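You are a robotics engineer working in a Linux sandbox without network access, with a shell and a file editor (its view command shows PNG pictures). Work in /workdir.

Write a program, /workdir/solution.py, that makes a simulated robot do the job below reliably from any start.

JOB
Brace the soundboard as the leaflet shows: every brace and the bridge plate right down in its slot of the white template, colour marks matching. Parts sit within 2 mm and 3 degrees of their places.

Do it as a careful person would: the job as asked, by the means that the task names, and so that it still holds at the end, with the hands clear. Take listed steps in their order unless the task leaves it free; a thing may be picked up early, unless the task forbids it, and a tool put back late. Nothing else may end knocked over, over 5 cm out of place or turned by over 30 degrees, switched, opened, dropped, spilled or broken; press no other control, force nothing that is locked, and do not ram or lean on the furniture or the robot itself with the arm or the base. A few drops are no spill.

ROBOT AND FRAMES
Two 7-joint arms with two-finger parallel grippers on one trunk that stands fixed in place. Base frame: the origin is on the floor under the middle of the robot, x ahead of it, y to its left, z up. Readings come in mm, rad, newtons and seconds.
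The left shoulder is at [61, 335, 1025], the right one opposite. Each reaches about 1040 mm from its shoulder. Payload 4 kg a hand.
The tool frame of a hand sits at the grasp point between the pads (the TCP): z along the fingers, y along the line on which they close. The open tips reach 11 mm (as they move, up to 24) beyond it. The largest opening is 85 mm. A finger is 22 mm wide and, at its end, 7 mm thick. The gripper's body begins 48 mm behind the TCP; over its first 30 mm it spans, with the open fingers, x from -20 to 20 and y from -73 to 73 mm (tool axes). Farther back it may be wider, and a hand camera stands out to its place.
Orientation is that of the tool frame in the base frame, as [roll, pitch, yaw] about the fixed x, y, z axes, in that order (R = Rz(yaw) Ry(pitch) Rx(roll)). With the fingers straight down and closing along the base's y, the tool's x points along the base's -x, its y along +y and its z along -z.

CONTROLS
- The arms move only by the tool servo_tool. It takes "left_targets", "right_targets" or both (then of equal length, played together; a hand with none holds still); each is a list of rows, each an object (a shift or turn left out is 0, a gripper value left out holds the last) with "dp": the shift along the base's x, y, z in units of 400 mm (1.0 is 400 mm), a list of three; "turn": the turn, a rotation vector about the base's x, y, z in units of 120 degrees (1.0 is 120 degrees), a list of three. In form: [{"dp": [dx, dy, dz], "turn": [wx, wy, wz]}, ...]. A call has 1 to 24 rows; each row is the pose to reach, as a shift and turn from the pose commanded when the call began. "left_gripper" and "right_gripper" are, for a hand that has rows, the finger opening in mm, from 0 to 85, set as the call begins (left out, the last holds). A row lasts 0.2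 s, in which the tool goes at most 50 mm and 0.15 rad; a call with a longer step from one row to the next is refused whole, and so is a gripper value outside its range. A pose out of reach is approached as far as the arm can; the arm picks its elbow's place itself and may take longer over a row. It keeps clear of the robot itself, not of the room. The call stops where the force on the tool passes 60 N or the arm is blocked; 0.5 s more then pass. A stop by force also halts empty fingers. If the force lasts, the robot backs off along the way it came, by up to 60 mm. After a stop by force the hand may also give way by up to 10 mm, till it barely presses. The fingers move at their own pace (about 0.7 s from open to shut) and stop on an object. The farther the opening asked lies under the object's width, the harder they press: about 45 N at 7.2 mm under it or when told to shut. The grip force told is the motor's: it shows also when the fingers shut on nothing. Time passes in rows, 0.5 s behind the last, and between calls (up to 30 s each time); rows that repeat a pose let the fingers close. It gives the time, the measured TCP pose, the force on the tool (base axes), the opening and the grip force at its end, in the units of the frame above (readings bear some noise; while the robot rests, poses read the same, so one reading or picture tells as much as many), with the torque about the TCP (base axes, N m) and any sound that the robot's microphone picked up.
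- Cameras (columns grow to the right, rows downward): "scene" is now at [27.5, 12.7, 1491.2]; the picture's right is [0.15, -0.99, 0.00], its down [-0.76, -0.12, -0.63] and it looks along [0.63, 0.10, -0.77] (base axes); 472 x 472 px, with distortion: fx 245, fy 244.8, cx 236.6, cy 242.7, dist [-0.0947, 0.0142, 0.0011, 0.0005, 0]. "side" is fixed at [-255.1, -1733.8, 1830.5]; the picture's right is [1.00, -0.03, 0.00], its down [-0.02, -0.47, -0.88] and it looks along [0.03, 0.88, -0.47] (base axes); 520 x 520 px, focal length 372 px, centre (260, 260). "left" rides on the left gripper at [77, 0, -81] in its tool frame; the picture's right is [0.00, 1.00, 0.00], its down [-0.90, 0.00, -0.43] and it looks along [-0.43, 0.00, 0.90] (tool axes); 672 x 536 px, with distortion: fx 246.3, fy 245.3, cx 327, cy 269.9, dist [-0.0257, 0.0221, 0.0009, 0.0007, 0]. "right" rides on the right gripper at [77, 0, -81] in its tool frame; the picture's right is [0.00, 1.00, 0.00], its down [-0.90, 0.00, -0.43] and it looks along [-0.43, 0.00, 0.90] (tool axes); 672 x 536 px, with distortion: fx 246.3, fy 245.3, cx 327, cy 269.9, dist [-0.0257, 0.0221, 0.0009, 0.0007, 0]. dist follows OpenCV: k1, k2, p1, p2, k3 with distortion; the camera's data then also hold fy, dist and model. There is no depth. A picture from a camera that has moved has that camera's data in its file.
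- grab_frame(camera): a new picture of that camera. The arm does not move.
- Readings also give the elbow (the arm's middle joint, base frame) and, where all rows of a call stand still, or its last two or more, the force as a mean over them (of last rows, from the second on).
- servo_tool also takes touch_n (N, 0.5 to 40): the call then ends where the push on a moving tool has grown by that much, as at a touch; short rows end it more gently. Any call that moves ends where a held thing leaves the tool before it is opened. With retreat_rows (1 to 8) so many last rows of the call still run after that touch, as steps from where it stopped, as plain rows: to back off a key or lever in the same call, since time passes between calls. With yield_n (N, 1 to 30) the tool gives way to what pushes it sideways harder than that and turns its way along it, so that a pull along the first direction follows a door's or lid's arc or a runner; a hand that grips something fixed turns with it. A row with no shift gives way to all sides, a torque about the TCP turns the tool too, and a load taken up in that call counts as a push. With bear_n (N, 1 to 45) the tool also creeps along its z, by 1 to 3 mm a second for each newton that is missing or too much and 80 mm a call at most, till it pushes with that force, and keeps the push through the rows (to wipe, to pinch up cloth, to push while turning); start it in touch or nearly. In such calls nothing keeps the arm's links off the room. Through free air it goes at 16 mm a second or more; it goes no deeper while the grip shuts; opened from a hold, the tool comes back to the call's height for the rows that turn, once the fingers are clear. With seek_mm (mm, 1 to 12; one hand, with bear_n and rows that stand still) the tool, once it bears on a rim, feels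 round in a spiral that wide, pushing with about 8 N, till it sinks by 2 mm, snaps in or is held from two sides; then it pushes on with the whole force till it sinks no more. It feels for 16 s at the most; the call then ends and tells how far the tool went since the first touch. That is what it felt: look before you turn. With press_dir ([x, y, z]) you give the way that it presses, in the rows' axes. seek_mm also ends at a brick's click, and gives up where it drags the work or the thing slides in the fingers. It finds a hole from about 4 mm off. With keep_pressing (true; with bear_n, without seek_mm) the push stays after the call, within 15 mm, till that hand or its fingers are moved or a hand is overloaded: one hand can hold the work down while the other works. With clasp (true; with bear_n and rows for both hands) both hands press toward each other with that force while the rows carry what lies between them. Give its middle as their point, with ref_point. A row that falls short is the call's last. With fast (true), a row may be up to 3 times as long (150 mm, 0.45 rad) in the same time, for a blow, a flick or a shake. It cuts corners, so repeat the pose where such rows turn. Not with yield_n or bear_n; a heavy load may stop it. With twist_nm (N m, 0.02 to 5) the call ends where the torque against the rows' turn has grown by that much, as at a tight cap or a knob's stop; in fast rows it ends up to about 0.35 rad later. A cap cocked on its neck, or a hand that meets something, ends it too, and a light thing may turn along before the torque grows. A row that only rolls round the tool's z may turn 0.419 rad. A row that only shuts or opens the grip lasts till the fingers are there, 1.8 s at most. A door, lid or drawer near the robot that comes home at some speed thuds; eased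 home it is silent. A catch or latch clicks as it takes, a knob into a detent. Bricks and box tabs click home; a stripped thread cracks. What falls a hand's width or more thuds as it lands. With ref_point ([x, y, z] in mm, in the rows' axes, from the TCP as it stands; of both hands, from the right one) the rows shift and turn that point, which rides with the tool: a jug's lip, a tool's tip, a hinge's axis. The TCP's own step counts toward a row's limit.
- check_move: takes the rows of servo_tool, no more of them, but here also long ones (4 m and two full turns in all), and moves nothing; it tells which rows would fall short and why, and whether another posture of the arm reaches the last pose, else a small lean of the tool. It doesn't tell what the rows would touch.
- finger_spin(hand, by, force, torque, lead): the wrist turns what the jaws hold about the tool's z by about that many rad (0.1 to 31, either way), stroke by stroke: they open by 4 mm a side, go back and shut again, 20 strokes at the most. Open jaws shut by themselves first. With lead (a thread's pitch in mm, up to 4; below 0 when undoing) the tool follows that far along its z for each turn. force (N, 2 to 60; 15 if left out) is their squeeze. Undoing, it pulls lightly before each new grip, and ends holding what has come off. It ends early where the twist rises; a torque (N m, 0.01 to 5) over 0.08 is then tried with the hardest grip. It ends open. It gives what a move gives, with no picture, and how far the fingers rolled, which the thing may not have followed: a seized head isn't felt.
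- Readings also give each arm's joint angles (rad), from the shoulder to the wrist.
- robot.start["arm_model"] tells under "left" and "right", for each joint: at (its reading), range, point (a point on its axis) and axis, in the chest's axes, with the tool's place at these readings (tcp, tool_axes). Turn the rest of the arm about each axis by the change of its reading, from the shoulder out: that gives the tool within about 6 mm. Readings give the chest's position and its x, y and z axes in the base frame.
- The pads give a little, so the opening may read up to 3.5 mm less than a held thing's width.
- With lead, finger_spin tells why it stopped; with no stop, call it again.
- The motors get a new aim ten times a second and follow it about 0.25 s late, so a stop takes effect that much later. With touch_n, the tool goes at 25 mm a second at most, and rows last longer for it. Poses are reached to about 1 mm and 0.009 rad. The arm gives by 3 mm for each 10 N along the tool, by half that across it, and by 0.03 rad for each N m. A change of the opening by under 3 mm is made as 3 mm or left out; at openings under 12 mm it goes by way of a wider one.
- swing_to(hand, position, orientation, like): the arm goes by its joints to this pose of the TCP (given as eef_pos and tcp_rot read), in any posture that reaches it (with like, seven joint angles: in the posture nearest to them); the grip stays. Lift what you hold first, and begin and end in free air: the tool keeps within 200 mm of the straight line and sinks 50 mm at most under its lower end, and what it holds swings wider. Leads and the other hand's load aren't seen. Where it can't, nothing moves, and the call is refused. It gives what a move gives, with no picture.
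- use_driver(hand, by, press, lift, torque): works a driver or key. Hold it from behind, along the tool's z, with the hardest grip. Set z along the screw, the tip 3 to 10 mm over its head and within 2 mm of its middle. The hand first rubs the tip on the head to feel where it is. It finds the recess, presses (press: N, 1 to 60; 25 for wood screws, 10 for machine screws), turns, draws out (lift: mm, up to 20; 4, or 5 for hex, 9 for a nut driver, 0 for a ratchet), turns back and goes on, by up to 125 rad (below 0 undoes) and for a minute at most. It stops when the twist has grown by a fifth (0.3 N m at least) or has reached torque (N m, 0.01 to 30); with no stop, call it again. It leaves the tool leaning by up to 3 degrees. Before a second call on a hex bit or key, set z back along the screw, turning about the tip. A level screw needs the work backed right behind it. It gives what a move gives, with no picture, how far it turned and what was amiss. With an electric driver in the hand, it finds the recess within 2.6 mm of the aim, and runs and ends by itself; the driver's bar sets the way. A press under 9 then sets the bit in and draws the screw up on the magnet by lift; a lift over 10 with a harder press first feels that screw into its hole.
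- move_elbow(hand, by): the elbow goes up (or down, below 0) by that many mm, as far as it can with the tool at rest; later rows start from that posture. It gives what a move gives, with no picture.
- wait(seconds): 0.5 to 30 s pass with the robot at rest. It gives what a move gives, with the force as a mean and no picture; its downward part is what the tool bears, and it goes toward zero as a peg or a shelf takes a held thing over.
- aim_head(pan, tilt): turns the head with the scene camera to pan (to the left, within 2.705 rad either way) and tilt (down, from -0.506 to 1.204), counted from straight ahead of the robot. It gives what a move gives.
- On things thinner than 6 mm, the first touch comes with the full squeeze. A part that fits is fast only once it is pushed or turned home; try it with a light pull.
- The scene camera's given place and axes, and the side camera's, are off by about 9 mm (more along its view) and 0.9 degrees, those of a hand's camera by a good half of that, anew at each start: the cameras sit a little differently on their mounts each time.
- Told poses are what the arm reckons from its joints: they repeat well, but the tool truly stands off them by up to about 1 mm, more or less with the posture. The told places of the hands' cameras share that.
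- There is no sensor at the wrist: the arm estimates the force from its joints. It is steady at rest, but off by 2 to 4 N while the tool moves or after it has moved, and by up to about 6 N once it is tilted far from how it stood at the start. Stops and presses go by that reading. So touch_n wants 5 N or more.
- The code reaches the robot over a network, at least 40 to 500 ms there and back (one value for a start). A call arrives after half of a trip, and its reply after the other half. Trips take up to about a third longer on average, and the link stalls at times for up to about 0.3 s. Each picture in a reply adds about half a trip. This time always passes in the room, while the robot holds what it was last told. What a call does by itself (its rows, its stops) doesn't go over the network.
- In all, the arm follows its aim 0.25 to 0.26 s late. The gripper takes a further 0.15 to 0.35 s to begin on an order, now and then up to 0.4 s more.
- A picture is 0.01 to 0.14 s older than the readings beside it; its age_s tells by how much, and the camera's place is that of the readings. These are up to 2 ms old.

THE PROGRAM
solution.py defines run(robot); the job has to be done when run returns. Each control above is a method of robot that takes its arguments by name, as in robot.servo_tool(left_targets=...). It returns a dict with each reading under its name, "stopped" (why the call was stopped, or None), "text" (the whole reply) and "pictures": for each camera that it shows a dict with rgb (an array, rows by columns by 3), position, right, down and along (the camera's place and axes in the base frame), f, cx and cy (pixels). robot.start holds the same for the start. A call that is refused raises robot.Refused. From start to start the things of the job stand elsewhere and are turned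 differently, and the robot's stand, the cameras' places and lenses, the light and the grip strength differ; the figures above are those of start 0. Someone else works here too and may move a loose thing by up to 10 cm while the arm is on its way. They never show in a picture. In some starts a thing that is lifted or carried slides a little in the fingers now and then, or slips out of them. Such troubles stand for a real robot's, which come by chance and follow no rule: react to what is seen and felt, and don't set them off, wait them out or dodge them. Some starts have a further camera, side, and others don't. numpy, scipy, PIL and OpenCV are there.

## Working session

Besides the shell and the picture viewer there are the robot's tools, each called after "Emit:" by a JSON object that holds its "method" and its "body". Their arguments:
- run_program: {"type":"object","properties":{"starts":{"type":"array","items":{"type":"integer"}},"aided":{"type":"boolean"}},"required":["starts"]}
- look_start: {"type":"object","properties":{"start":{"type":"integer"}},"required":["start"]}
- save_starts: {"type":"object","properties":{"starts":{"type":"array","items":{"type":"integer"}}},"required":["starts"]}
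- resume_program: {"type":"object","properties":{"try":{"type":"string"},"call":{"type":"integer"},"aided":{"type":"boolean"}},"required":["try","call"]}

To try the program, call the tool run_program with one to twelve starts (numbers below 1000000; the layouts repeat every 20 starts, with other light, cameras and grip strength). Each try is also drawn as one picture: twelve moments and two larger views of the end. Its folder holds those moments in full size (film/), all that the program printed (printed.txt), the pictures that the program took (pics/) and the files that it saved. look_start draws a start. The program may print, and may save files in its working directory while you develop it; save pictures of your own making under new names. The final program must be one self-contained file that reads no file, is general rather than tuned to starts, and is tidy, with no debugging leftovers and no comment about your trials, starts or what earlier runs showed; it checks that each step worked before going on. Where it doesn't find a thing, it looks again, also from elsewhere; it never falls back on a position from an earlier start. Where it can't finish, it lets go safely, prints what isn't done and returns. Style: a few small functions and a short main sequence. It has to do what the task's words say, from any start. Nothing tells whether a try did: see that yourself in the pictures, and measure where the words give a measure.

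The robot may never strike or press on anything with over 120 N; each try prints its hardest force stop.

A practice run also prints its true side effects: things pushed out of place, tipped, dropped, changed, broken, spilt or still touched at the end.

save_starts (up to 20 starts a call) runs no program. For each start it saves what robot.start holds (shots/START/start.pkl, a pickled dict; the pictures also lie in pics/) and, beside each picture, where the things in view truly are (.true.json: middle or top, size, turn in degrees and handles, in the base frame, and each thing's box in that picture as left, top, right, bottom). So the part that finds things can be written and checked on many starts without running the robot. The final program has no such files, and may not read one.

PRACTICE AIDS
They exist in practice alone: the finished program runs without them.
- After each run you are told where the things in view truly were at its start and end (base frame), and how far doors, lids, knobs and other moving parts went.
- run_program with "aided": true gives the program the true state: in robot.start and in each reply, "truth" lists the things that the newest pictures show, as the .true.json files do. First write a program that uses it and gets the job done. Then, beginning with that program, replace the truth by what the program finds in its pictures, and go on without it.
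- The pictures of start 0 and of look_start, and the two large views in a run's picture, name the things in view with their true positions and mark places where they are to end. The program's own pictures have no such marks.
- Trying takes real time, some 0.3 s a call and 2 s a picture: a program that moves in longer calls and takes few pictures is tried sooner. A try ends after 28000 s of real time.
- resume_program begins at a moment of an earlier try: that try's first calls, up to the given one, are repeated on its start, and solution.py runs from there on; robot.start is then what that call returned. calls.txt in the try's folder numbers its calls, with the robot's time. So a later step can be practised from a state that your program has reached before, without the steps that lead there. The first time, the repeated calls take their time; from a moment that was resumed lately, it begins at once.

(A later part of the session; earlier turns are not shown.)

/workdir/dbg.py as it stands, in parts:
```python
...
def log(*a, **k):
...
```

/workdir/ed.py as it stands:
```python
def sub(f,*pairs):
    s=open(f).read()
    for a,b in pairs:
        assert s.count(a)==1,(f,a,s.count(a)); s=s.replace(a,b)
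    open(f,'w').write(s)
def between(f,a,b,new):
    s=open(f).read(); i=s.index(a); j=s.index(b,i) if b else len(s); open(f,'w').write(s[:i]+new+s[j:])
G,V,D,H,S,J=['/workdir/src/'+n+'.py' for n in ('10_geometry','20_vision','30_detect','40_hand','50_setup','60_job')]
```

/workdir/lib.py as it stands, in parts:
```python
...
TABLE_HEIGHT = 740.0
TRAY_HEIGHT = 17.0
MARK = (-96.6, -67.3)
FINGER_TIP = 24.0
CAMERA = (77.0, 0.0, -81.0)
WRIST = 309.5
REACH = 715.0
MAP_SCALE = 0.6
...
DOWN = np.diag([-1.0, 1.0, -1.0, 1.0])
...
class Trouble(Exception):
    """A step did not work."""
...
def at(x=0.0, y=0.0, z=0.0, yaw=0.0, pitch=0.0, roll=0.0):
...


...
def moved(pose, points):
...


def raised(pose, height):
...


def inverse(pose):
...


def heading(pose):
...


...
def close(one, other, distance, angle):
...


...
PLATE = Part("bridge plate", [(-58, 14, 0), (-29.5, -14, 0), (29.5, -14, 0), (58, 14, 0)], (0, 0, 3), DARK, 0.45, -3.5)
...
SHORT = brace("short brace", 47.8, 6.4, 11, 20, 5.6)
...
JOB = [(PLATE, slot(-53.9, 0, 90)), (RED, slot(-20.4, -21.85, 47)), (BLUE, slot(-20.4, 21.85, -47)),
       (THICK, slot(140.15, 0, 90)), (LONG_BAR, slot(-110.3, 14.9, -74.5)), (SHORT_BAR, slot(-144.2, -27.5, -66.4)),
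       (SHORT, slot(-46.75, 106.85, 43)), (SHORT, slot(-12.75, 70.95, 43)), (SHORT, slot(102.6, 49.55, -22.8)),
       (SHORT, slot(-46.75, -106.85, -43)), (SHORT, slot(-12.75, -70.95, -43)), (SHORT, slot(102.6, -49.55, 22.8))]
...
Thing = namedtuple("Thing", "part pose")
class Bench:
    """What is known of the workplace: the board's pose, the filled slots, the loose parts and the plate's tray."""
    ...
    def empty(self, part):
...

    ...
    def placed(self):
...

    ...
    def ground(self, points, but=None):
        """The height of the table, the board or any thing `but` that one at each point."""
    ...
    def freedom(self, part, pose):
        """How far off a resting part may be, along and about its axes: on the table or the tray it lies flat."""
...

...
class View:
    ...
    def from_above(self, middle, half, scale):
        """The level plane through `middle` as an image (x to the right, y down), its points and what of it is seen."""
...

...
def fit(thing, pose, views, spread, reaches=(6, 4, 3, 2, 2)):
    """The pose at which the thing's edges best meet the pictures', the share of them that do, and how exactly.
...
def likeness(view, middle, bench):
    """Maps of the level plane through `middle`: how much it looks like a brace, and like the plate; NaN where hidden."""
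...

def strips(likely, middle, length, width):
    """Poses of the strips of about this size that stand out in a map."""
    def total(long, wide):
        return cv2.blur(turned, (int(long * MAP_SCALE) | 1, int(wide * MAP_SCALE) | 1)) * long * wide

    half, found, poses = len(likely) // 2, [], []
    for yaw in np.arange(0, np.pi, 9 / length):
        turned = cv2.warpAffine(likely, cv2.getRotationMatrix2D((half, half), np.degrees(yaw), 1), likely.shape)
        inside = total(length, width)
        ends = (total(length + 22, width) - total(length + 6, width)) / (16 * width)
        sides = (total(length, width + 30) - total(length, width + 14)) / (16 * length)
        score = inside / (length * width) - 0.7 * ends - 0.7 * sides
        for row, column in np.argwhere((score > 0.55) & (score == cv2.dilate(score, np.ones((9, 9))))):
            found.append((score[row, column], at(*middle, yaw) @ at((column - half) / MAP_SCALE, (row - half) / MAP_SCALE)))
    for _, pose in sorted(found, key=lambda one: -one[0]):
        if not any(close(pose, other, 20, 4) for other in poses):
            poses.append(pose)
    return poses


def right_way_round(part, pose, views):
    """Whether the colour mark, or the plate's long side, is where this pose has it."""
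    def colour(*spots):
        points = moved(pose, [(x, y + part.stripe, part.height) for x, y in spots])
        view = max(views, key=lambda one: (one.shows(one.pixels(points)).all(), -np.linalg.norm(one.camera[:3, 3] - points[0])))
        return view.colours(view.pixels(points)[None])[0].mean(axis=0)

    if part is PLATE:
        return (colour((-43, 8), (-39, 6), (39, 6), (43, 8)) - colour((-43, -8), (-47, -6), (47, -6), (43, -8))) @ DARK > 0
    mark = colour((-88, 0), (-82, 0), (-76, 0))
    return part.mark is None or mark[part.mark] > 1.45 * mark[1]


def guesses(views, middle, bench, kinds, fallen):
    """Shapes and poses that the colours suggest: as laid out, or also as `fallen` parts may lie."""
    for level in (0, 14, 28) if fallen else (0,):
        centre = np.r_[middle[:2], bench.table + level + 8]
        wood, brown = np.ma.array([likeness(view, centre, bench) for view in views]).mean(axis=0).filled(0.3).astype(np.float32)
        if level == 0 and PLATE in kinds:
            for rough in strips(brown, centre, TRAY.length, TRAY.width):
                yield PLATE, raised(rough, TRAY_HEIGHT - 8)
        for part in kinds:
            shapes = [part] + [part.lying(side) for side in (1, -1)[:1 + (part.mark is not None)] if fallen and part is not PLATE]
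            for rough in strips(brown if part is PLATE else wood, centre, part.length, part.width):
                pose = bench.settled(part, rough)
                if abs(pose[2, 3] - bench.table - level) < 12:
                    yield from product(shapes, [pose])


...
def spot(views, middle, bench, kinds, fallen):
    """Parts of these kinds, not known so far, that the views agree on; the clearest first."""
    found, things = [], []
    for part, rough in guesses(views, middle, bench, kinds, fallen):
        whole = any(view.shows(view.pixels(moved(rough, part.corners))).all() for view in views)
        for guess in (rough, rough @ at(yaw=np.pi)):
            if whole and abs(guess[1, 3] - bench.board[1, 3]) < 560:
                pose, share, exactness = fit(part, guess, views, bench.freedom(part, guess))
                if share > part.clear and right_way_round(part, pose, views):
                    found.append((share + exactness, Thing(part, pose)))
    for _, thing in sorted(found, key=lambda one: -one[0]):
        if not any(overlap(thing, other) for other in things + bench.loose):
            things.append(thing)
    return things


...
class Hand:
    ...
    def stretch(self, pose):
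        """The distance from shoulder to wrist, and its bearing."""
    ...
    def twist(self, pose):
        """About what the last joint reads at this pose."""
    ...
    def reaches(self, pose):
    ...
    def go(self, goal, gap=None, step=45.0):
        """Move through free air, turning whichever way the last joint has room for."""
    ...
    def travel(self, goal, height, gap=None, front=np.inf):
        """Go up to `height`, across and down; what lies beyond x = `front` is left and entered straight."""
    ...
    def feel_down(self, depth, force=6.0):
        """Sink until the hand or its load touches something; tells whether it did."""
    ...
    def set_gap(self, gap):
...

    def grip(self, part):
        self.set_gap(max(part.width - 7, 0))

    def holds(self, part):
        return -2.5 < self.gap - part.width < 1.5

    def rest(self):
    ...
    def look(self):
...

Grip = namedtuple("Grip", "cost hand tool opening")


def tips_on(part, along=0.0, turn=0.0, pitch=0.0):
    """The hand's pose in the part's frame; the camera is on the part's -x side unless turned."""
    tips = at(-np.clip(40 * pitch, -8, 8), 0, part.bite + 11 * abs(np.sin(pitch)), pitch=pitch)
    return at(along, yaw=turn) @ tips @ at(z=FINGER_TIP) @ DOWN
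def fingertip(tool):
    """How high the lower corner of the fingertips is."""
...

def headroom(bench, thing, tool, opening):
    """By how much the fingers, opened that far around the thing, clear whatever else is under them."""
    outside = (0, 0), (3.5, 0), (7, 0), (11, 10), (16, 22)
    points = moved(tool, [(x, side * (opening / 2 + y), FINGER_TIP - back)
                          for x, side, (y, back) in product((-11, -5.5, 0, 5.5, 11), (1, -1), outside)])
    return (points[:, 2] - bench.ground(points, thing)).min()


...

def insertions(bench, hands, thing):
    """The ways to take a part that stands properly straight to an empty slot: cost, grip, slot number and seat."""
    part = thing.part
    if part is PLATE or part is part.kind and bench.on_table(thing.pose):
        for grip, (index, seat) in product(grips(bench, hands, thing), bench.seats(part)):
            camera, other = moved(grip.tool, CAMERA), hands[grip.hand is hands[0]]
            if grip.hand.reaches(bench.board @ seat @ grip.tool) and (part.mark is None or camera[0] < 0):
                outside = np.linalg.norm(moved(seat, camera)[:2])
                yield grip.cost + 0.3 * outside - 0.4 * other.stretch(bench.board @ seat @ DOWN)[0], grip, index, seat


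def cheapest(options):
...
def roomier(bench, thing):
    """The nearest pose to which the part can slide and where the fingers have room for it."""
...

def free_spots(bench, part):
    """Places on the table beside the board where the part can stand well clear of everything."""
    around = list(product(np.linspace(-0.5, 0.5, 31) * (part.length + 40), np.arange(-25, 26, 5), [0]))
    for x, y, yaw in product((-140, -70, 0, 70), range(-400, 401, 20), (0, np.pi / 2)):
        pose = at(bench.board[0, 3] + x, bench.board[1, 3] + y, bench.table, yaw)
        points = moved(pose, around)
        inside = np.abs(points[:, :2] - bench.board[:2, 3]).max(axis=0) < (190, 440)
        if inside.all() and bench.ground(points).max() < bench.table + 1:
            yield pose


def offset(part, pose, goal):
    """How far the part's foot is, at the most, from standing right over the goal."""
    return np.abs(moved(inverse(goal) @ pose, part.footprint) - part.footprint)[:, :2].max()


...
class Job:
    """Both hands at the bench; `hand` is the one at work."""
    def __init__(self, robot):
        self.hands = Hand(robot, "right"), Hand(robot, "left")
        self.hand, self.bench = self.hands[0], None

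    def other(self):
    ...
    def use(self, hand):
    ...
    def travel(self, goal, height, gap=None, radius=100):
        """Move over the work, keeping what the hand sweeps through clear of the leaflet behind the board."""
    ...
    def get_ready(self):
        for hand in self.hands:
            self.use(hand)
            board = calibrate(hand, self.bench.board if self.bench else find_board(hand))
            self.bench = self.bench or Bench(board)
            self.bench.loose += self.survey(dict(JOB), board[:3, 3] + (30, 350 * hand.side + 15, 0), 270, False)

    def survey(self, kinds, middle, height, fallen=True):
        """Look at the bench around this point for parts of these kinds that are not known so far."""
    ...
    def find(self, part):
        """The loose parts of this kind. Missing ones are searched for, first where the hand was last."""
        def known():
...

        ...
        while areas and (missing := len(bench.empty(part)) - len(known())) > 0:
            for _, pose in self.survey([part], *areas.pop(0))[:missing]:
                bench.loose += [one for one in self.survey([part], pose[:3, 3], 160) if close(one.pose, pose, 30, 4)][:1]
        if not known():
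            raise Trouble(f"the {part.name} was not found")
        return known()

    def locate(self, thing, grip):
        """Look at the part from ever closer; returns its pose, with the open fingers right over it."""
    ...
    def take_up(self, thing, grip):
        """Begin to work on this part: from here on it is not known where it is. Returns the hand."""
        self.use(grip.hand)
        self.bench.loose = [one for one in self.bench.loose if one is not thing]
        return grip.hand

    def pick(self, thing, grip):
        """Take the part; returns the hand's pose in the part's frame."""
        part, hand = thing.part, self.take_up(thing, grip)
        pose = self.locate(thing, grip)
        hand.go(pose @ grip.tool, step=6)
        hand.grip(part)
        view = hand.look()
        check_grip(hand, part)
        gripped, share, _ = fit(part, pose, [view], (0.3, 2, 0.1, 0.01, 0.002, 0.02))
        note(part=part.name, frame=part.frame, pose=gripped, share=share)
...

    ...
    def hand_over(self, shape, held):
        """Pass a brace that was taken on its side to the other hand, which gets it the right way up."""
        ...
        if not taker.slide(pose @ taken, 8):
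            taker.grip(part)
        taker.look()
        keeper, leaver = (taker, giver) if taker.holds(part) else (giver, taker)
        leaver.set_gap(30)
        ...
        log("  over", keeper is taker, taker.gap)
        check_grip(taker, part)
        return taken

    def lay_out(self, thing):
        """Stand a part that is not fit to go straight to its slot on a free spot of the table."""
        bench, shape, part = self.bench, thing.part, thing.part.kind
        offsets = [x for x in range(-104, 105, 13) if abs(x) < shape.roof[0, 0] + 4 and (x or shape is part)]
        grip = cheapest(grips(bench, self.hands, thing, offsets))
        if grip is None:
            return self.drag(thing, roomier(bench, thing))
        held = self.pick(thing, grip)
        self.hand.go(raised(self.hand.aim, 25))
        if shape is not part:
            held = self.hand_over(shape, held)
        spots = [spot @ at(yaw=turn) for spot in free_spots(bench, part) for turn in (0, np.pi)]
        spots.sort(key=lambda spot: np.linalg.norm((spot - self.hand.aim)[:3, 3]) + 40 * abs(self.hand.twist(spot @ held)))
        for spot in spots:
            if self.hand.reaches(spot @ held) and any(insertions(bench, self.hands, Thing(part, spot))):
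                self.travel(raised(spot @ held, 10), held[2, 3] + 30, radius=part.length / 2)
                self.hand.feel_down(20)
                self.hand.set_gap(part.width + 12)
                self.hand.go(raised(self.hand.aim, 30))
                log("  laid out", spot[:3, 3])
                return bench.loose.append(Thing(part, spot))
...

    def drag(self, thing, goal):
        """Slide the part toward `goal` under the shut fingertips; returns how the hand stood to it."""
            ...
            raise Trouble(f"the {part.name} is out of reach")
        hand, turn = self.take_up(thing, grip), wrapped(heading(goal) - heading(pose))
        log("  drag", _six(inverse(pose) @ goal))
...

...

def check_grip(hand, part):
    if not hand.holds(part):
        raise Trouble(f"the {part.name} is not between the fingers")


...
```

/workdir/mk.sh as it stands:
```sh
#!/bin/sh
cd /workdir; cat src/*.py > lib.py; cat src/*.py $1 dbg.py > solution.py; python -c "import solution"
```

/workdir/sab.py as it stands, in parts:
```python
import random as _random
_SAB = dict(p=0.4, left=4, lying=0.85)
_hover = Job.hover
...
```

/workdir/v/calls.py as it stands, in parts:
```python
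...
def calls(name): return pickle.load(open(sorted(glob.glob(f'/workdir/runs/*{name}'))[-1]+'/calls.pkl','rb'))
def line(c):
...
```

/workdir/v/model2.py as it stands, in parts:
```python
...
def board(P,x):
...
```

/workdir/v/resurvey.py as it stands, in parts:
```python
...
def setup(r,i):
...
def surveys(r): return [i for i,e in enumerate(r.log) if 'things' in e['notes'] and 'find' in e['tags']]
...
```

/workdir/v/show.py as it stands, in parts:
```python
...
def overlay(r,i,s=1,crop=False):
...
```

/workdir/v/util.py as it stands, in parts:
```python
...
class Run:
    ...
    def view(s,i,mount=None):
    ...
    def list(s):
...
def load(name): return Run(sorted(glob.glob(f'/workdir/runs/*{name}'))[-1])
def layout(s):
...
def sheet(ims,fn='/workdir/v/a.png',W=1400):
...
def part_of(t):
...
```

View /workdir/v/a.png

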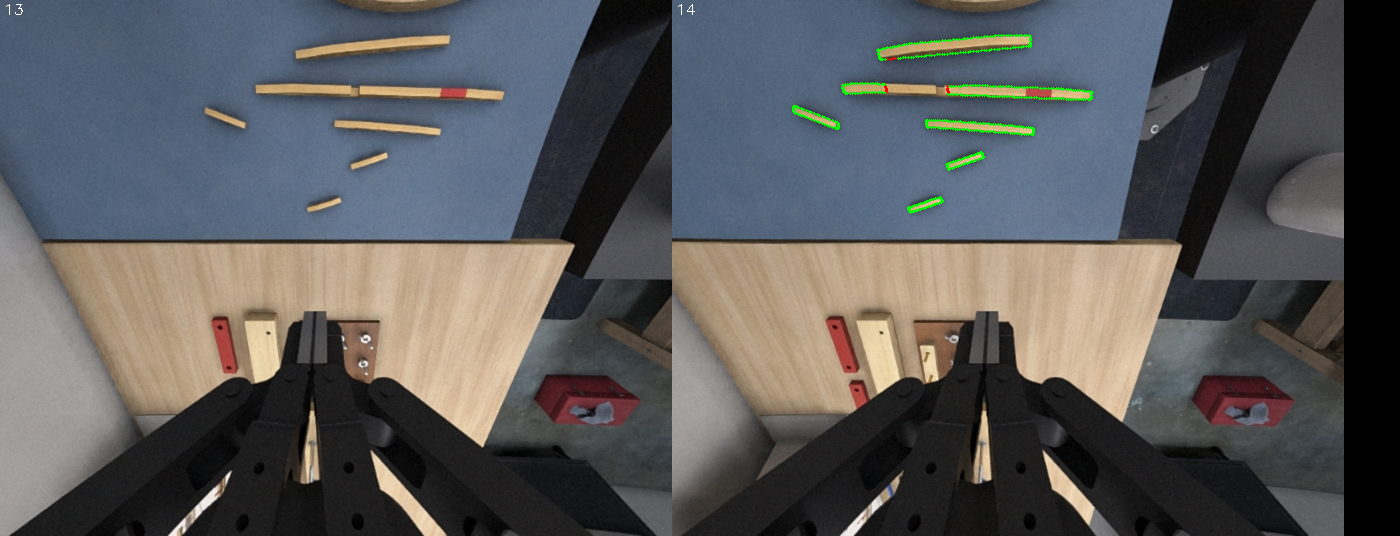

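```bash
cd /workdir/v && grep -a -n "over\|laid" ../runs/022_start55/log.txt; python - <<'E'
from resurvey import *
r=load('022_start55')
I=[i for i,e in enumerate(r.log) if 'hand_over' in e['tags']]
print(I)
S=surveys(r); print(S[:14])
ims=[overlay(r,i)[130:480,130:560] for i in I]+[overlay(r,I[2]-1)[130:480,130:560]]
ims+=[overlay(r,S[12])[0:350,130:560]]
sheet(ims)
from calls import *
C=calls('022_start55')
k=[i for i,c in enumerate(C) if 'hand_over' in c['tags']]
k=[i for i in k if i>k[0]+30]
for c in C[k[0]-1:k[-1]+9]: print(line(c)[:210])
E
```

```text
31:  over True 12.0
32:  laid out [501.36 241.83 739.74]
55:  over False 30.0
[45, 46, 77, 78]
[38, 41, 70, 73, 81, 84, 87, 90, 93, 96, 99, 105, 108, 111]
402 servo l 1 play/go/lay_out/work_on t=630.6 [650.7, 230.1, 790.1] gap 11.1 F 13.6 q [0.553, 1.059, 0.848, 1.246, -0.789, 1.175, -1.632] None
403 servo l 2 play/go/travel/travel t=631.9 [650.7, 230.4, 852.9] gap 11.1 F 12.9 q [0.565, 0.984, 0.901, 1.194, -0.747, 1.293, -1.663] None
404 servo l 2 play/go/travel/travel t=633.0 [576.2, 229.3, 851.6] gap 11.1 F 13.5 q [0.693, 0.852, 0.916, 1.52, -0.721, 1.134, -1.587] None
405 servo l 20 play/go/travel/travel t=637.8 [495.0, -6.0, 852.5] gap 10.5 F 11.1 q [0.08, 0.761, -0.272, 1.831, -1.084, 0.649, 0.679] None
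406 servo l 1 play/go/travel/travel t=638.7 [494.9, -5.8, 847.5] gap 10.5 F 11.2 q [0.077, 0.771, -0.278, 1.833, -1.093, 0.642, 0.693] None
407 servo r 20 play/go/travel/hand_over t=643.5 [465.2, -141.0, 934.6] gap 20.1 F 0.1 q [-0.393, 0.576, -0.483, 1.866, -0.653, 0.909, 0.496] None
408 servo r 1 play/go/travel/hand_over t=644.4 [467.7, -120.2, 931.4] gap 20.1 F 0.1 q [-0.387, 0.578, -0.517, 1.923, -0.749, 0.808, 0.506] None
409 servo r 5 play/slide/hand_over/lay_out t=646.3 [467.6, -56.9, 868.2] gap 20.1 F 0.1 q [-0.276, 0.75, -0.595, 1.96, -0.827, 0.534, 0.567] None
410 wait r 0 lay_out/work_on/fit_part/run t=647.6 [468.2, -56.5, 867.8] gap 20.1 F 0.0 q [-0.274, 0.752, -0.595, 1.958, -0.827, 0.532, 0.565] None
411 grab_ r 0 lay_out/work_on/fit_part/run t=None None gap None F None q None None
412 servo r 4 play/slide/hand_over/lay_out t=649.5 [468.3, -35.5, 846.5] gap 20.1 F 0.0 q [-0.236, 0.819, -0.618, 1.953, -0.857, 0.45, 0.595] None
413 servo r 1 play/set_gap/grip/hand_over t=650.7 [468.6, -35.8, 846.7] gap 0.0 F 16.0 q [-0.236, 0.817, -0.618, 1.955, -0.857, 0.45, 0.595] stopped in row 1 (left hand): the held thing left the tool; the comma
414 wait r 0 lay_out/work_on/fit_part/run t=651.9 [468.6, -35.8, 846.7] gap 0.0 F 16.2 q [-0.236, 0.817, -0.618, 1.955, -0.857, 0.45, 0.595] None
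415 grab_ r 0 lay_out/work_on/fit_part/run t=None None gap None F None q None None
416 servo r 1 play/set_gap/hand_over/lay_out t=653.9 [468.6, -35.8, 846.7] gap 30.0 F 0.0 q [-0.236, 0.817, -0.618, 1.955, -0.857, 0.45, 0.595] None
417 servo r 7 play/slide/hand_over/lay_out t=656.0 [468.1, -106.8, 917.5] gap 30.0 F 0.0 q [-0.377, 0.616, -0.552, 1.937, -0.75, 0.737, 0.506] None
418 servo r 1 play/go/travel/park t=657.0 [468.1, -107.1, 929.7] gap 30.0 F 0.2 q [-0.377, 0.59, -0.548, 1.925, -0.742, 0.768, 0.48] None
419 servo r 20 play/go/travel/park t=661.7 [430.9, -351.6, 973.1] gap 30.0 F 0.1 q [-0.501, 0.489, -0.44, 1.58, -0.017, 1.405, 0.935] None
420 servo r 17 play/go/travel/park t=665.9 [399.9, -560.2, 1010.2] gap 30.0 F 0.0 q [-0.963, 0.321, -0.492, 1.635, 0.162, 1.225, 2.005] None
421 wait r 0 rest/let_go/fit_part/run t=667.1 [400.0, -559.7, 1010.3] gap 30.0 F 0.0 q [-0.963, 0.319, -0.492, 1.635, 0.161, 1.225, 2.007] None
422 servo l 3 play/slide/let_go/fit_part t=668.5 [494.6, -6.0, 888.2] gap 3.9 F 0.0 q [0.098, 0.682, -0.246, 1.813, -1.028, 0.71, 0.571] None
423 servo l 20 play/go/travel/travel t=673.2 [529.3, 41.7, 930.4] gap 0.0 F 17.2 q [0.401, 0.77, -0.079, 1.117, -0.147, 1.396, 0.661] None
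424 servo l 9 play/go/travel/travel t=675.8 [545.1, 64.0, 949.6] gap 0.0 F 17.3 q [0.431, 0.661, -0.126, 1.234, 0.079, 1.255, 1.016] None
425 wait r 0 find/work_on/fit_part/run t=677.0 [400.1, -559.8, 1010.5] gap 30.0 F 0.1 q [-0.963, 0.319, -0.492, 1.635, 0.161, 1.225, 2.007] None
```

View /workdir/v/a.png

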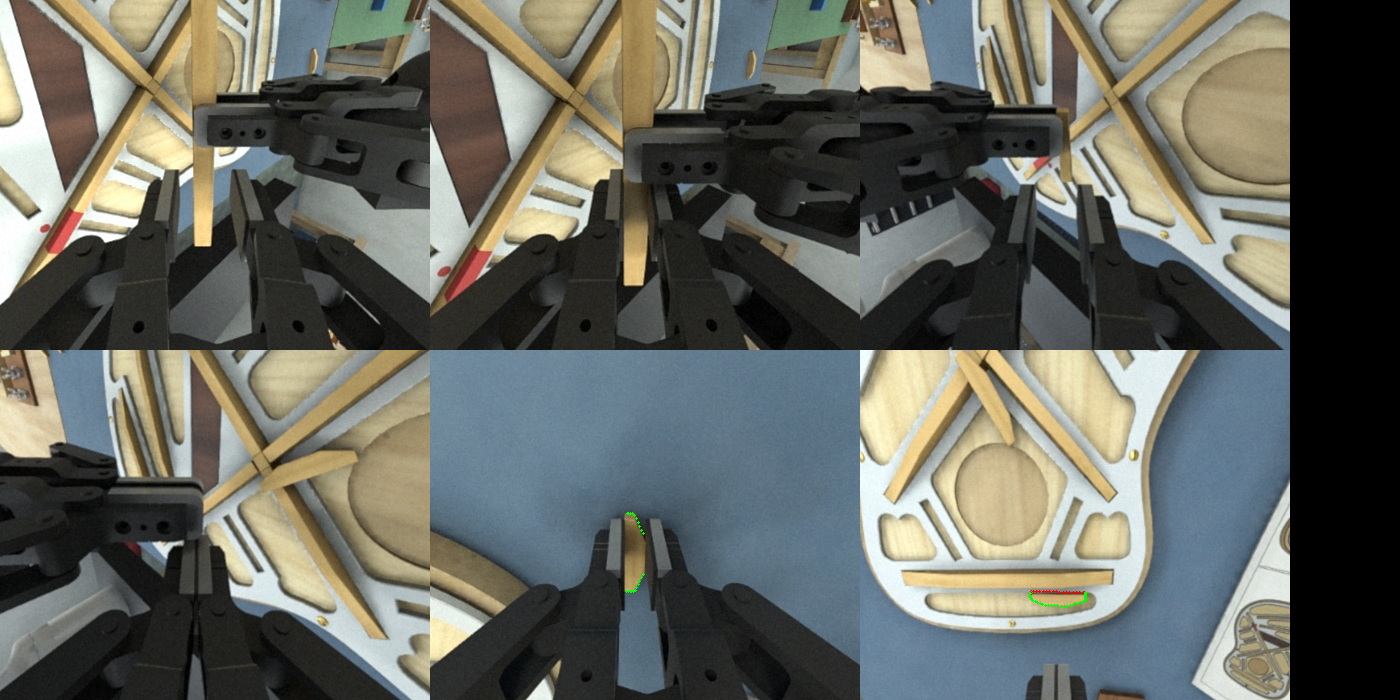

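```bash
cd /workdir/v && python - <<'E'
from resurvey import *
r=load('022_start55')
S=surveys(r); ims=[]
for k in (4,5,11,12):
    i=S[k]; views,mid,bench,kinds=setup(r,i); print('survey',k,i,mid)
    for part,rough in guesses(views,mid,bench,kinds,True):
        if np.linalg.norm(rough[:2,3]-(504,-42))>30: continue
        for g in (rough,rough@at(yaw=np.pi)):
            p,s,e=fit(part,g,views,bench.freedom(part,g)); print('  ','~' if part is not part.kind else ' ',g[:3,3].round(),'%.0f %.2f'%(np.degrees(heading(g)),g[2,0]),'%.2f %.2f'%(s,e),six(inverse(g)@p).round())
    c=np.r_[504,-42,bench.table+36]; m=np.ma.array([likeness(v,c,bench) for v in views]).mean(axis=0).filled(0.3)[0]
    ims+=[v.from_above(c,60,2.2)[0][...,::-1] for v in views]+[cv2.resize(m[240-36:240+37,240-36:240+37]*255,(265,265),interpolation=0)]
sheet(ims,W=1070)
E
```

```text
survey 4 81 [494.6   -6.   739.74]
survey 5 84 [501.65 -17.36 739.74]
survey 11 105 [ 521.2  -169.1   739.74]
survey 12 108 [ 544.49 -178.96  739.74]
```

View /workdir/v/a.png

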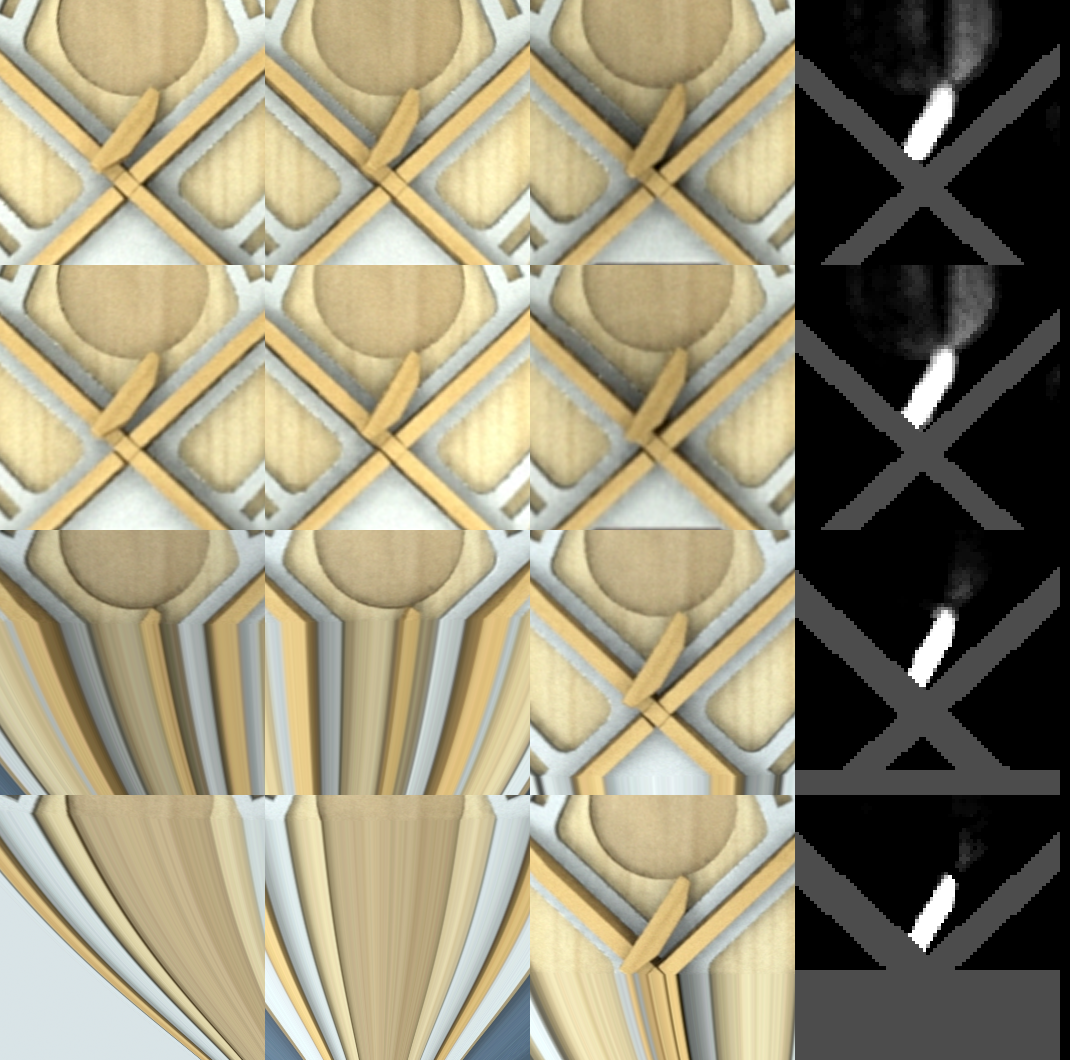

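```bash
cd /workdir && python - <<'E'
from ed import *
between(D,'def strips(','def right_way_round','''def strips(likely, middle, length, width):
    """Poses of the strips of about this size that stand out in a map; what is hidden counts half inside a strip."""
    def total(image, long, wide):
        return cv2.blur(image, (int(long * MAP_SCALE) | 1, int(wide * MAP_SCALE) | 1)) * long * wide

    half, found, poses = len(likely) // 2, [], []
    maps = np.float32([likely.filled(0.5), likely.filled(0)])
    for yaw in np.arange(0, np.pi, 9 / length):
        turn = cv2.getRotationMatrix2D((half, half), np.degrees(yaw), 1)
        inside, around = (cv2.warpAffine(image, turn, likely.shape) for image in maps)
        ends = (total(around, length + 22, width) - total(around, length + 6, width)) / (16 * width)
        sides = (total(around, length, width + 30) - total(around, length, width + 14)) / (16 * length)
        score = total(inside, length, width) / (length * width) - 0.7 * ends - 0.7 * sides
        for row, column in np.argwhere((score > 0.6) & (score == cv2.dilate(score, np.ones((9, 9))))):
            found.append((score[row, column], at(*middle, yaw) @ at((column - half) / MAP_SCALE, (row - half) / MAP_SCALE)))
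    for _, pose in sorted(found, key=lambda one: -one[0]):
        if not any(close(pose, other, 20, 4) for other in poses):
            poses.append(pose)
    return poses


''')
sub(D,('.mean(axis=0).filled(0.3).astype(np.float32)','.mean(axis=0)'),
('''found.append((share + exactness, Thing(part, pose)))''','''found.append((share + exactness + part.length / 600 + (part.mark is not None), Thing(part, pose)))'''),
('''the clearest first."""
    found, things = [], []
''','''the longest and clearest first."""
    found, things = [], []
    known = bench.loose + [thing for thing in bench.placed() if thing.part is not PLATE]
'''),
('things + bench.loose)','things + known)'))
E
./mk.sh; cd v; cat > t21.py <<'E'
from resurvey import *
import time
from multiprocessing import Pool
cv2.setNumThreads(1)
def one(d):
    try: r=Run(d)
    except Exception as e: return ''
    idx=[i for i,e in enumerate(r.log) if 'survey' in e['tags'] and 'find' not in e['tags']][:4]
    if len(idx)!=4: return ''
    T=layout(r.start); B=[t for t in T if t['name'].startswith('spruce')][0]
    bench=Bench(at(B['centre'][0],B['centre'][1]-8.5,767.2,-np.pi/2)); out=''; seen=set(); t0=time.time()
    for side,ii in ((-1,idx[:2]),(1,idx[2:])):
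        views=[r.view(i) for i in ii]; mid=bench.board[:3,3]+(30,350*side+15,0)
        for part,pose in spot(views,mid,bench,dict(JOB),FALLEN):
            bench.loose.append(Thing(part,pose))
            c=[(np.linalg.norm(np.array(t['centre'][:2])-pose[:2,3]),k) for k,t in enumerate(T) if part_of(t) is part.kind]
            e,k=min(c); _,sh,ex=fit(part,pose,views,bench.freedom(part,pose))
            if e>4 or part is not part.kind: out+=f"  BAD {part.name[:9]}{'' if part is part.kind else '~'} {(pose-bench.board)[:3,3].round()} {sh:.2f} {ex:.2f}"
            else: seen.add(k); out+=' %s %.2f %.2f'%(part.name[:7],sh,ex) if sh<.65 or ex<.55 else ''
    miss=[(t['name'][:9],t['centre']) for k,t in enumerate(T) if part_of(t) and k not in seen]
    return d[-11:]+out+(f" miss {miss}" if miss else '') if out or miss else '.'
FALLEN=int(sys.argv[1])
with Pool(os.cpu_count()) as p:
    for o in p.imap(one,sorted(glob.glob('/workdir/runs/01[3-9]_*')+glob.glob('/workdir/runs/0[2-9]*'))):
        if o: print(o,end='\n' if len(o)>1 else '')
E
nproc; time python t21.py 0
sed -i 's/\.mean(axis=0)\.filled(0\.3)/.mean(axis=0).filled(0.3)/' resurvey.py; python resurvey.py 022_start55 4 5 11 12
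```

```text
2
mismatch 3 2
mismatch 2 1
mismatch 2 1
mismatch 2 1
mismatch 3 2
mismatch 1 0
mismatch 2 1
mismatch 3 2
mismatch 16 2
mismatch 17 3
mismatch 15 1
mismatch 16 2
mismatch 15 1
mismatch 13 1
mismatch 14 2
mismatch 24 0
mismatch 27 3
.014_start40 bridge  0.72 0.49
...014_start44 bridge  0.80 0.53
014_start46 bridge  0.71 0.51
014_start50 bridge  0.85 0.52
..014_start55 bridge  0.80 0.54
015_start40 bridge  0.89 0.53
...015_start50 bridge  0.90 0.53
.019_start43  BAD short bra [ 411. -454.  -27.] 0.60 0.30
019_start44 bridge  0.79 0.50
019_start50 bridge  0.90 0.52
.020_start41  BAD short bra [ 413. -455.  -27.] 0.56 0.28
020_start55 bridge  0.71 0.55
.021_start55 bridge  0.70 0.51
022_start41 bridge  0.71 0.51
.022_start46 bridge  0.57 0.40
022_start55 bridge  0.71 0.51
survey 4 view 81 [494.6   -6.   739.74]
     [502. -40. 773.] 108 0.39 True 0.38 0.34 [ -1.  -2.  -1.   5. 108.  60.]
     [502. -40. 773.] -72 -0.39 True 0.38 0.34 [   1.    2.   -1.   -5. -108.   60.]
   ~ [502. -40. 773.] 108 0.39 True 0.92 0.72 [ -0.  -1.   1.   5. -47. 223.]
   ~ [502. -40. 773.] -72 -0.39 True 0.46 0.31 [  0.   1.  -1.  -3. -98.  43.]
survey 5 view 84 [501.65 -17.36 739.74]
     [ 760. -197.  740.] -0 0.00 True 0.12 0.25 [-3.  1. -0. -0. -0.  5.]
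     [ 760. -197.  740.] 180 0.00 True 0.12 0.25 [ 3. -1. -0.  0.  0.  5.]
   ~ [ 760. -197.  740.] -0 0.00 True 0.45 0.31 [  -4.   -2.   -0.    0.   -0. -122.]
   ~ [ 760. -197.  740.] 180 0.00 True 0.41 0.43 [-1.  2.  0.  0. -0. 14.]
     [502. -41. 773.] 129 0.40 True 0.58 0.55 [ -1.   1.  -1.   7.  37. -99.]
     [502. -41. 773.] -51 -0.40 True 0.58 0.55 [  1.  -1.  -1.  -7. -37. -99.]
   ~ [502. -41. 773.] 129 0.40 True 0.95 0.82 [  -0.   -1.    1.    4.   -1. -108.]
   ~ [502. -41. 773.] -51 -0.40 True 0.42 0.34 [   2.    0.   -0.    1. -124.  -30.]
survey 11 view 105 [ 521.2  -169.1   739.74]
     [ 382. -359.  751.] 173 0.00 True 0.95 0.91 [ -0.   0.  -7.   3.  80. -51.]
     [ 382. -359.  751.] -7 0.00 True 0.96 0.91 [  0.  -0.  -7.  -3. -80. -51.]
   ~ [ 382. -359.  751.] 173 0.00 True 0.83 0.61 [ -1.   0.  -5.  -8. 126. -97.]
   ~ [ 382. -359.  751.] -7 0.00 True 0.96 0.89 [  0.  -3.  -7.   4. -80. -43.]
     [795. -32. 740.] 22 0.00 False 0.17 0.23 [  1.  -2.   0.   0.  -0. -16.]
     [795. -32. 740.] -158 0.00 False 0.17 0.23 [ -1.   2.   0.  -0.   0. -16.]
   ~ [795. -32. 740.] 22 0.00 False 0.52 0.44 [ -4.  -2.  -0.  -0.  -0. -81.]
   ~ [795. -32. 740.] -158 0.00 False 0.50 0.54 [  -1.    2.    0.   -0.    0. -112.]
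     [ 546. -177.  763.] -0 0.00 True 0.71 0.52 [ -2.   1.   5.  18. 107. -24.]
     [ 546. -177.  763.] 180 0.00 True 0.71 0.52 [   2.   -1.    5.  -18. -108.  -24.]
   ~ [ 546. -177.  763.] -0 0.00 True 0.96 0.77 [ -2.  -2.   2.   1.  73. -22.]
   ~ [ 546. -177.  763.] 180 0.00 True 0.29 0.34 [  2.   1.   1.   5. -16. -14.]
     [ 545. -176.  763.] -0 0.00 True 0.72 0.52 [ -0.  -1.   5.  18. 106. -24.]
     [ 545. -176.  763.] 180 0.00 True 0.72 0.52 [   0.    1.    5.  -18. -106.  -24.]
   ~ [ 545. -176.  763.] -0 0.00 True 0.96 0.77 [ -0.  -3.   2.   1.  74. -22.]
   ~ [ 545. -176.  763.] 180 0.00 True 0.28 0.34 [ -0.   3.   1.   5. -16. -14.]
     [501. -43. 773.] 129 0.38 True 0.50 0.53 [  1.   1.   2.  -0. -16. -91.]
     [501. -43. 773.] -51 -0.38 True 0.50 0.53 [ -1.  -1.   2.   0.  16. -91.]
   ~ [501. -43. 773.] 129 0.38 True 0.97 0.77 [   1.   -2.    2.    8.  -90. -105.]
   ~ [501. -43. 773.] -51 -0.38 True 0.24 0.29 [ 0. -0. -1.  1.  4. 56.]
survey 12 view 108 [ 544.49 -178.96  739.74]
     [ 385. -360.  751.] 173 0.00 True 1.00 0.92 [  3.   2.  -9.   3.  66. -61.]
     [ 385. -360.  751.] -7 0.00 True 1.00 0.92 [ -3.  -2.  -9.  -3. -66. -61.]
   ~ [ 385. -360.  751.] 173 0.00 True 0.60 0.50 [  2.  -1.  -5.  -8.  94. -77.]
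   ~ [ 385. -360.  751.] -7 0.00 True 1.00 0.89 [ -3.  -4.  -9.  -0. -86. -36.]
     [ 479. -386.  745.] 22 -0.21 False 0.69 0.74 [   1.   -1.   -0.    1. -124.  -34.]
     [ 479. -386.  745.] -158 0.21 False 0.69 0.74 [ -1.   1.  -0.  -1. 124. -34.]
   ~ [ 479. -386.  745.] 22 -0.21 False 0.54 0.67 [  2.  -2.  -0.   1. -78. -26.]
   ~ [ 479. -386.  745.] -158 0.21 False 0.14 0.41 [-3. -3. -1. -0. 24. -8.]
     [759. -50. 740.] 65 0.00 False 0.00 0.14 [-2.  4. -0. -0. -0.  0.]
     [759. -50. 740.] -115 0.00 False 0.00 0.14 [ 2. -4. -0.  0.  0.  0.]
   ~ [759. -50. 740.] 65 0.00 False 0.00 0.13 [ 3.  3. -0. -0.  0. 19.]
   ~ [759. -50. 740.] -115 0.00 False 0.00 0.14 [-4. -3. -0.  0. -0. 23.]
     [ 546. -177.  763.] -0 0.00 True 0.67 0.52 [ -2.   1.   6.  11.  -4. -14.]
     [ 546. -177.  763.] 180 0.00 True 0.67 0.52 [  2.  -1.   6. -11.   4. -14.]
   ~ [ 546. -177.  763.] -0 0.00 True 0.85 0.75 [ -2.  -2.   0.   2. -15. -14.]
   ~ [ 546. -177.  763.] 180 0.00 True 0.43 0.35 [  2.   2.  -1.   7.  18. -13.]
     [ 546. -177.  763.] -0 0.00 True 0.67 0.52 [ -2.   1.   6.  11.  -4. -14.]
     [ 546. -177.  763.] 180 0.00 True 0.67 0.52 [  2.  -1.   6. -11.   4. -14.]
   ~ [ 546. -177.  763.] -0 0.00 True 0.85 0.75 [ -2.  -2.   0.   2. -15. -14.]
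   ~ [ 546. -177.  763.] 180 0.00 True 0.43 0.35 [  2.   2.  -1.   7.  18. -13.]
     [506. -43. 772.] 108 0.35 False 0.26 0.29 [  2.   1.  -0.  -2. -32.  18.]
     [506. -43. 772.] -72 -0.35 False 0.26 0.29 [-2. -1. -0.  2. 32. 18.]
   ~ [506. -43. 772.] 108 0.35 False 0.25 0.33 [ 2.  1. -0. -3. 41. 89.]
   ~ [506. -43. 772.] -72 -0.35 False 0.29 0.29 [ -3.  -2.  -0.   1.  48. -17.]
real	2m59.361s
user	5m48.664s
sys	0m0.991s
```

```bash
cd /workdir && python - <<'E'
from ed import *
sub(D,('if share > part.clear and right_way_round','if min(share, (share + exactness) / 2) > part.clear and right_way_round'))
sub(H,('''    def grip(self, part):
        self.set_gap(max(part.width - 7, 0))

    def holds(self, part):
        return -2.5 < self.gap - part.width < 1.5
''','''    def grip(self, width):
        self.set_gap(max(width - 7, 0))

    def holds(self, width):
        return -2.5 < self.gap - width < 1.5
'''))
between(J,'def headroom(','def insertions(','''def span(part, tool):
    """How wide the part is between the fingers."""
    return abs(tool[0, 1]) * part.length + abs(tool[1, 1]) * part.width


def headroom(bench, thing, tool, opening):
    """By how much the fingers, opened that far around the thing, clear whatever else is under them."""
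    outside = (0, 0), (3.5, 0), (7, 0), (11, 10), (16, 22)
    points = moved(tool, [(x, side * (opening / 2 + y), FINGER_TIP - back)
                          for x, side, (y, back) in product((-11, -5.5, 0, 5.5, 11), (1, -1), outside)])
    return (points[:, 2] - bench.ground(points, thing)).min()


def approaches(bench, hands, thing, ways=BY_THE_MIDDLE):
    """The poses in which a hand reaches the part in one of these ways; upright and clear of the leaflet is best."""
    for hand, (along, turn), pitch in product(hands, ways, np.radians(np.arange(-40, 46, 5))):
        tool = tips_on(thing.part, along, turn, pitch)
        if hand.reaches(thing.pose @ tool):
            ahead = moved(thing.pose @ tool, CAMERA)[0] - bench.board[0, 3]
            cost = 400 * abs(pitch) + 3 * max(ahead - 130, 0) + abs(along) + 0.5 * hand.stretch(thing.pose @ tool)[0]
            yield Grip(cost, hand, tool, 0)


def grips(bench, hands, thing, ways=BY_THE_MIDDLE):
    """The approaches that leave room for the open fingers, lifted as far as that takes."""
    part, pose = thing
    for (cost, hand, tool, _), slack in product(approaches(bench, hands, thing, ways), (12, 6)):
        width, by_the_ends = span(part, tool), abs(tool[0, 1])
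        lift = max(0.6 - headroom(bench, thing, pose @ tool, width + slack), 0)
        if part.bite + lift < np.interp(abs(moved(tool, (0, width / 2, FINGER_TIP))[0]), *part.roof.T) - 1.5:
            cost += 30 * lift + 60 * (slack < 12) + 120 * by_the_ends
            yield Grip(cost, hand, raised(tool, lift - TIP_RETREAT * by_the_ends), width + slack)


''')
sub(J,('''Grip = namedtuple("Grip", "cost hand tool opening")
''','''Grip = namedtuple("Grip", "cost hand tool opening")

# Ways to take a part: how far along it, and how turned to it.
BY_THE_MIDDLE = [(0, 0), (0, np.pi)]
BY_THE_ENDS = [(0, np.pi / 2), (0, -np.pi / 2)]
'''))
sub('src/00_head.py',('FINGER_TIP = 24.0\n','FINGER_TIP = 24.0\nTIP_RETREAT = 3.0\n'))
between(J,'def free_spots(','def offset(','''def free_spot(bench, hands, hand, shape, held):
    """The nearest place on the table where the hand can set down what it holds, and from where that can go in."""
    middle = bench.board[:2, 3]
    spots = [at(*middle + (x, y), bench.table, yaw)
             for x, y, yaw in product((-172, -140, -70, 0, 70), range(-400, 401, 20), np.arange(4) * np.pi / 2)]
    spots.sort(key=lambda spot: np.linalg.norm((spot - hand.aim)[:3, 3]) + 40 * abs(hand.twist(spot @ held)))
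    for margin, spot in product((25, 11), spots):
        steps = np.linspace(-1, 1, 41) * (shape.length / 2 + margin), np.linspace(-margin, margin, 11), [0]
        around = moved(spot, list(product(*steps)))
        if (np.abs(around[:, :2] - middle) < TABLE_ROOM).all() and bench.ground(around).max() < bench.table + 1:
            if hand.reaches(spot @ held) and any(insertions(bench, hands, Thing(shape.kind, spot))):
                return spot
    raise Trouble(f"there is no free place for the {shape.name}")


''')
sub('src/00_head.py',('TRAY_HEIGHT = 17.0\n','TABLE_ROOM = (190.0, 440.0)\nTRAY_HEIGHT = 17.0\n'))
sub(J,
('''            self.bench.loose += self.survey(dict(JOB), board[:3, 3] + (30, 350 * hand.side + 15, 0), 270, False)
''','''            self.take_stock(hand.side, 270)

    def take_stock(self, side, height):
        """Note the parts that stand on this side of the board."""
        kinds = [part for part in dict(JOB) if self.bench.empty(part)]
        self.bench.loose += self.survey(kinds, self.bench.board[:3, 3] + (30, 350 * side + 15, 0), height, False)
'''),
('''        self.hand, self.bench = self.hands[0], None
''','''        self.hand, self.bench, self.chance = self.hands[0], None, np.random.default_rng()
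'''),
('''            for _, pose in self.survey([part], *areas.pop(0))[:missing]:
''','''            middle, height = areas.pop(0)
            for _, pose in self.survey([part], middle + self.chance.uniform(-25, 25, 3), height)[:missing]:
'''),
('''        if not known():
            raise''','''        if not known():
            bench.loose = []
            for side in (self.hand.side, -self.hand.side):
                self.take_stock(side, self.chance.uniform(210, 290))
            raise'''),
('''        self.use(grip.hand)
        self.bench.loose = [one for one in self.bench.loose if one is not thing]
        return grip.hand
''','''        self.bench.loose = [one for one in self.bench.loose if one is not thing]
        if grip is None:
            raise Trouble(f"the {thing.part.name} is out of reach")
        self.use(grip.hand)
        return grip.hand
'''),
('''        if grip is None:
            raise Trouble(f"the {part.name} is out of reach")
        hand, turn''','''        hand, turn'''),
('''        hand.grip(part)
        view = hand.look()
        check_grip(hand, part)
''','''        hand.grip(span(part, grip.tool))
        view = hand.look()
        check_grip(hand, part, grip.tool)
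'''),
('''        check_grip(hand, part)
        expected''','''        check_grip(hand, part, held)
        expected'''),
('taker.grip(part)','taker.grip(part.width)'),
('taker.holds(part)','taker.holds(part.width)'),
('check_grip(taker, part)','check_grip(taker, part, taken)'),
('''def check_grip(hand, part):
    if not hand.holds(part):''','''def check_grip(hand, part, held):
    if not hand.holds(span(part, held)):'''))
between(J,'    def lay_out(','    def drag(','''    def lay_out(self, thing):
        """Move a part that is not fit to go straight to its slot to a free spot, standing it up if the grip allows."""
        bench, shape = self.bench, thing.part
        ways = [(x, turn) for x in np.arange(-7.5, 8) * 13 for turn in (0, np.pi) if abs(x) < shape.roof[0, 0] + 4]
        grip = cheapest(grips(bench, self.hands, thing, ways + BY_THE_ENDS * (shape.kind is SHORT)))
        if grip is None:
            return self.drag(thing, roomier(bench, thing))
        held = self.pick(thing, grip)
        self.hand.go(raised(self.hand.aim, 25))
        if shape is not shape.kind and abs(held[1, 1]) > 0.5 and fingertip(held) < 3.5:
            shape, held = shape.kind, self.hand_over(shape, held)
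        spot = free_spot(bench, self.hands, self.hand, shape, held)
        self.travel(raised(spot @ held, 10), held[2, 3] + 30, radius=shape.length / 2)
        self.hand.feel_down(20)
        self.hand.set_gap(span(shape, held) + 12)
        self.hand.go(raised(self.hand.aim, 30))
        log("  laid out", spot[:3, 3], span(shape, held))
        bench.loose.append(Thing(shape, spot))

''')
E
cat >> sab.py <<'E'
_gr = Job.get_ready
def _gr2(self):
    _gr(self)
    hand = self.hand; b = self.bench.board
    p = at(b[0, 3] - 178, b[1, 3] - 60, self.bench.table + FINGER_TIP + 8, np.pi) @ DOWN
    self.travel(p, 100, 0)
    for g in (0, 20, 28, 48, 60):
        hand.set_gap(g); hand.feel_down(25); hand.rest(); log("tip", g, hand.tool[2, 3] - self.bench.table); hand.go(p)
Job.get_ready = _gr2
E
sed -i 's/p=0.4, left=4, lying=0.85/p=0.35, left=4, lying=0.7/' sab.py; ./mk.sh sab.py
```

```text
Traceback (most recent call last):
  File "<stdin>", line 56, in <module>
  File "/workdir/ed.py", line 4, in sub
    assert s.count(a)==1,(f,a,s.count(a)); s=s.replace(a,b)
           ^^^^^^^^^^^^^
AssertionError: ('src/00_head.py', 'FINGER_TIP = 24.0\n', 0)
```

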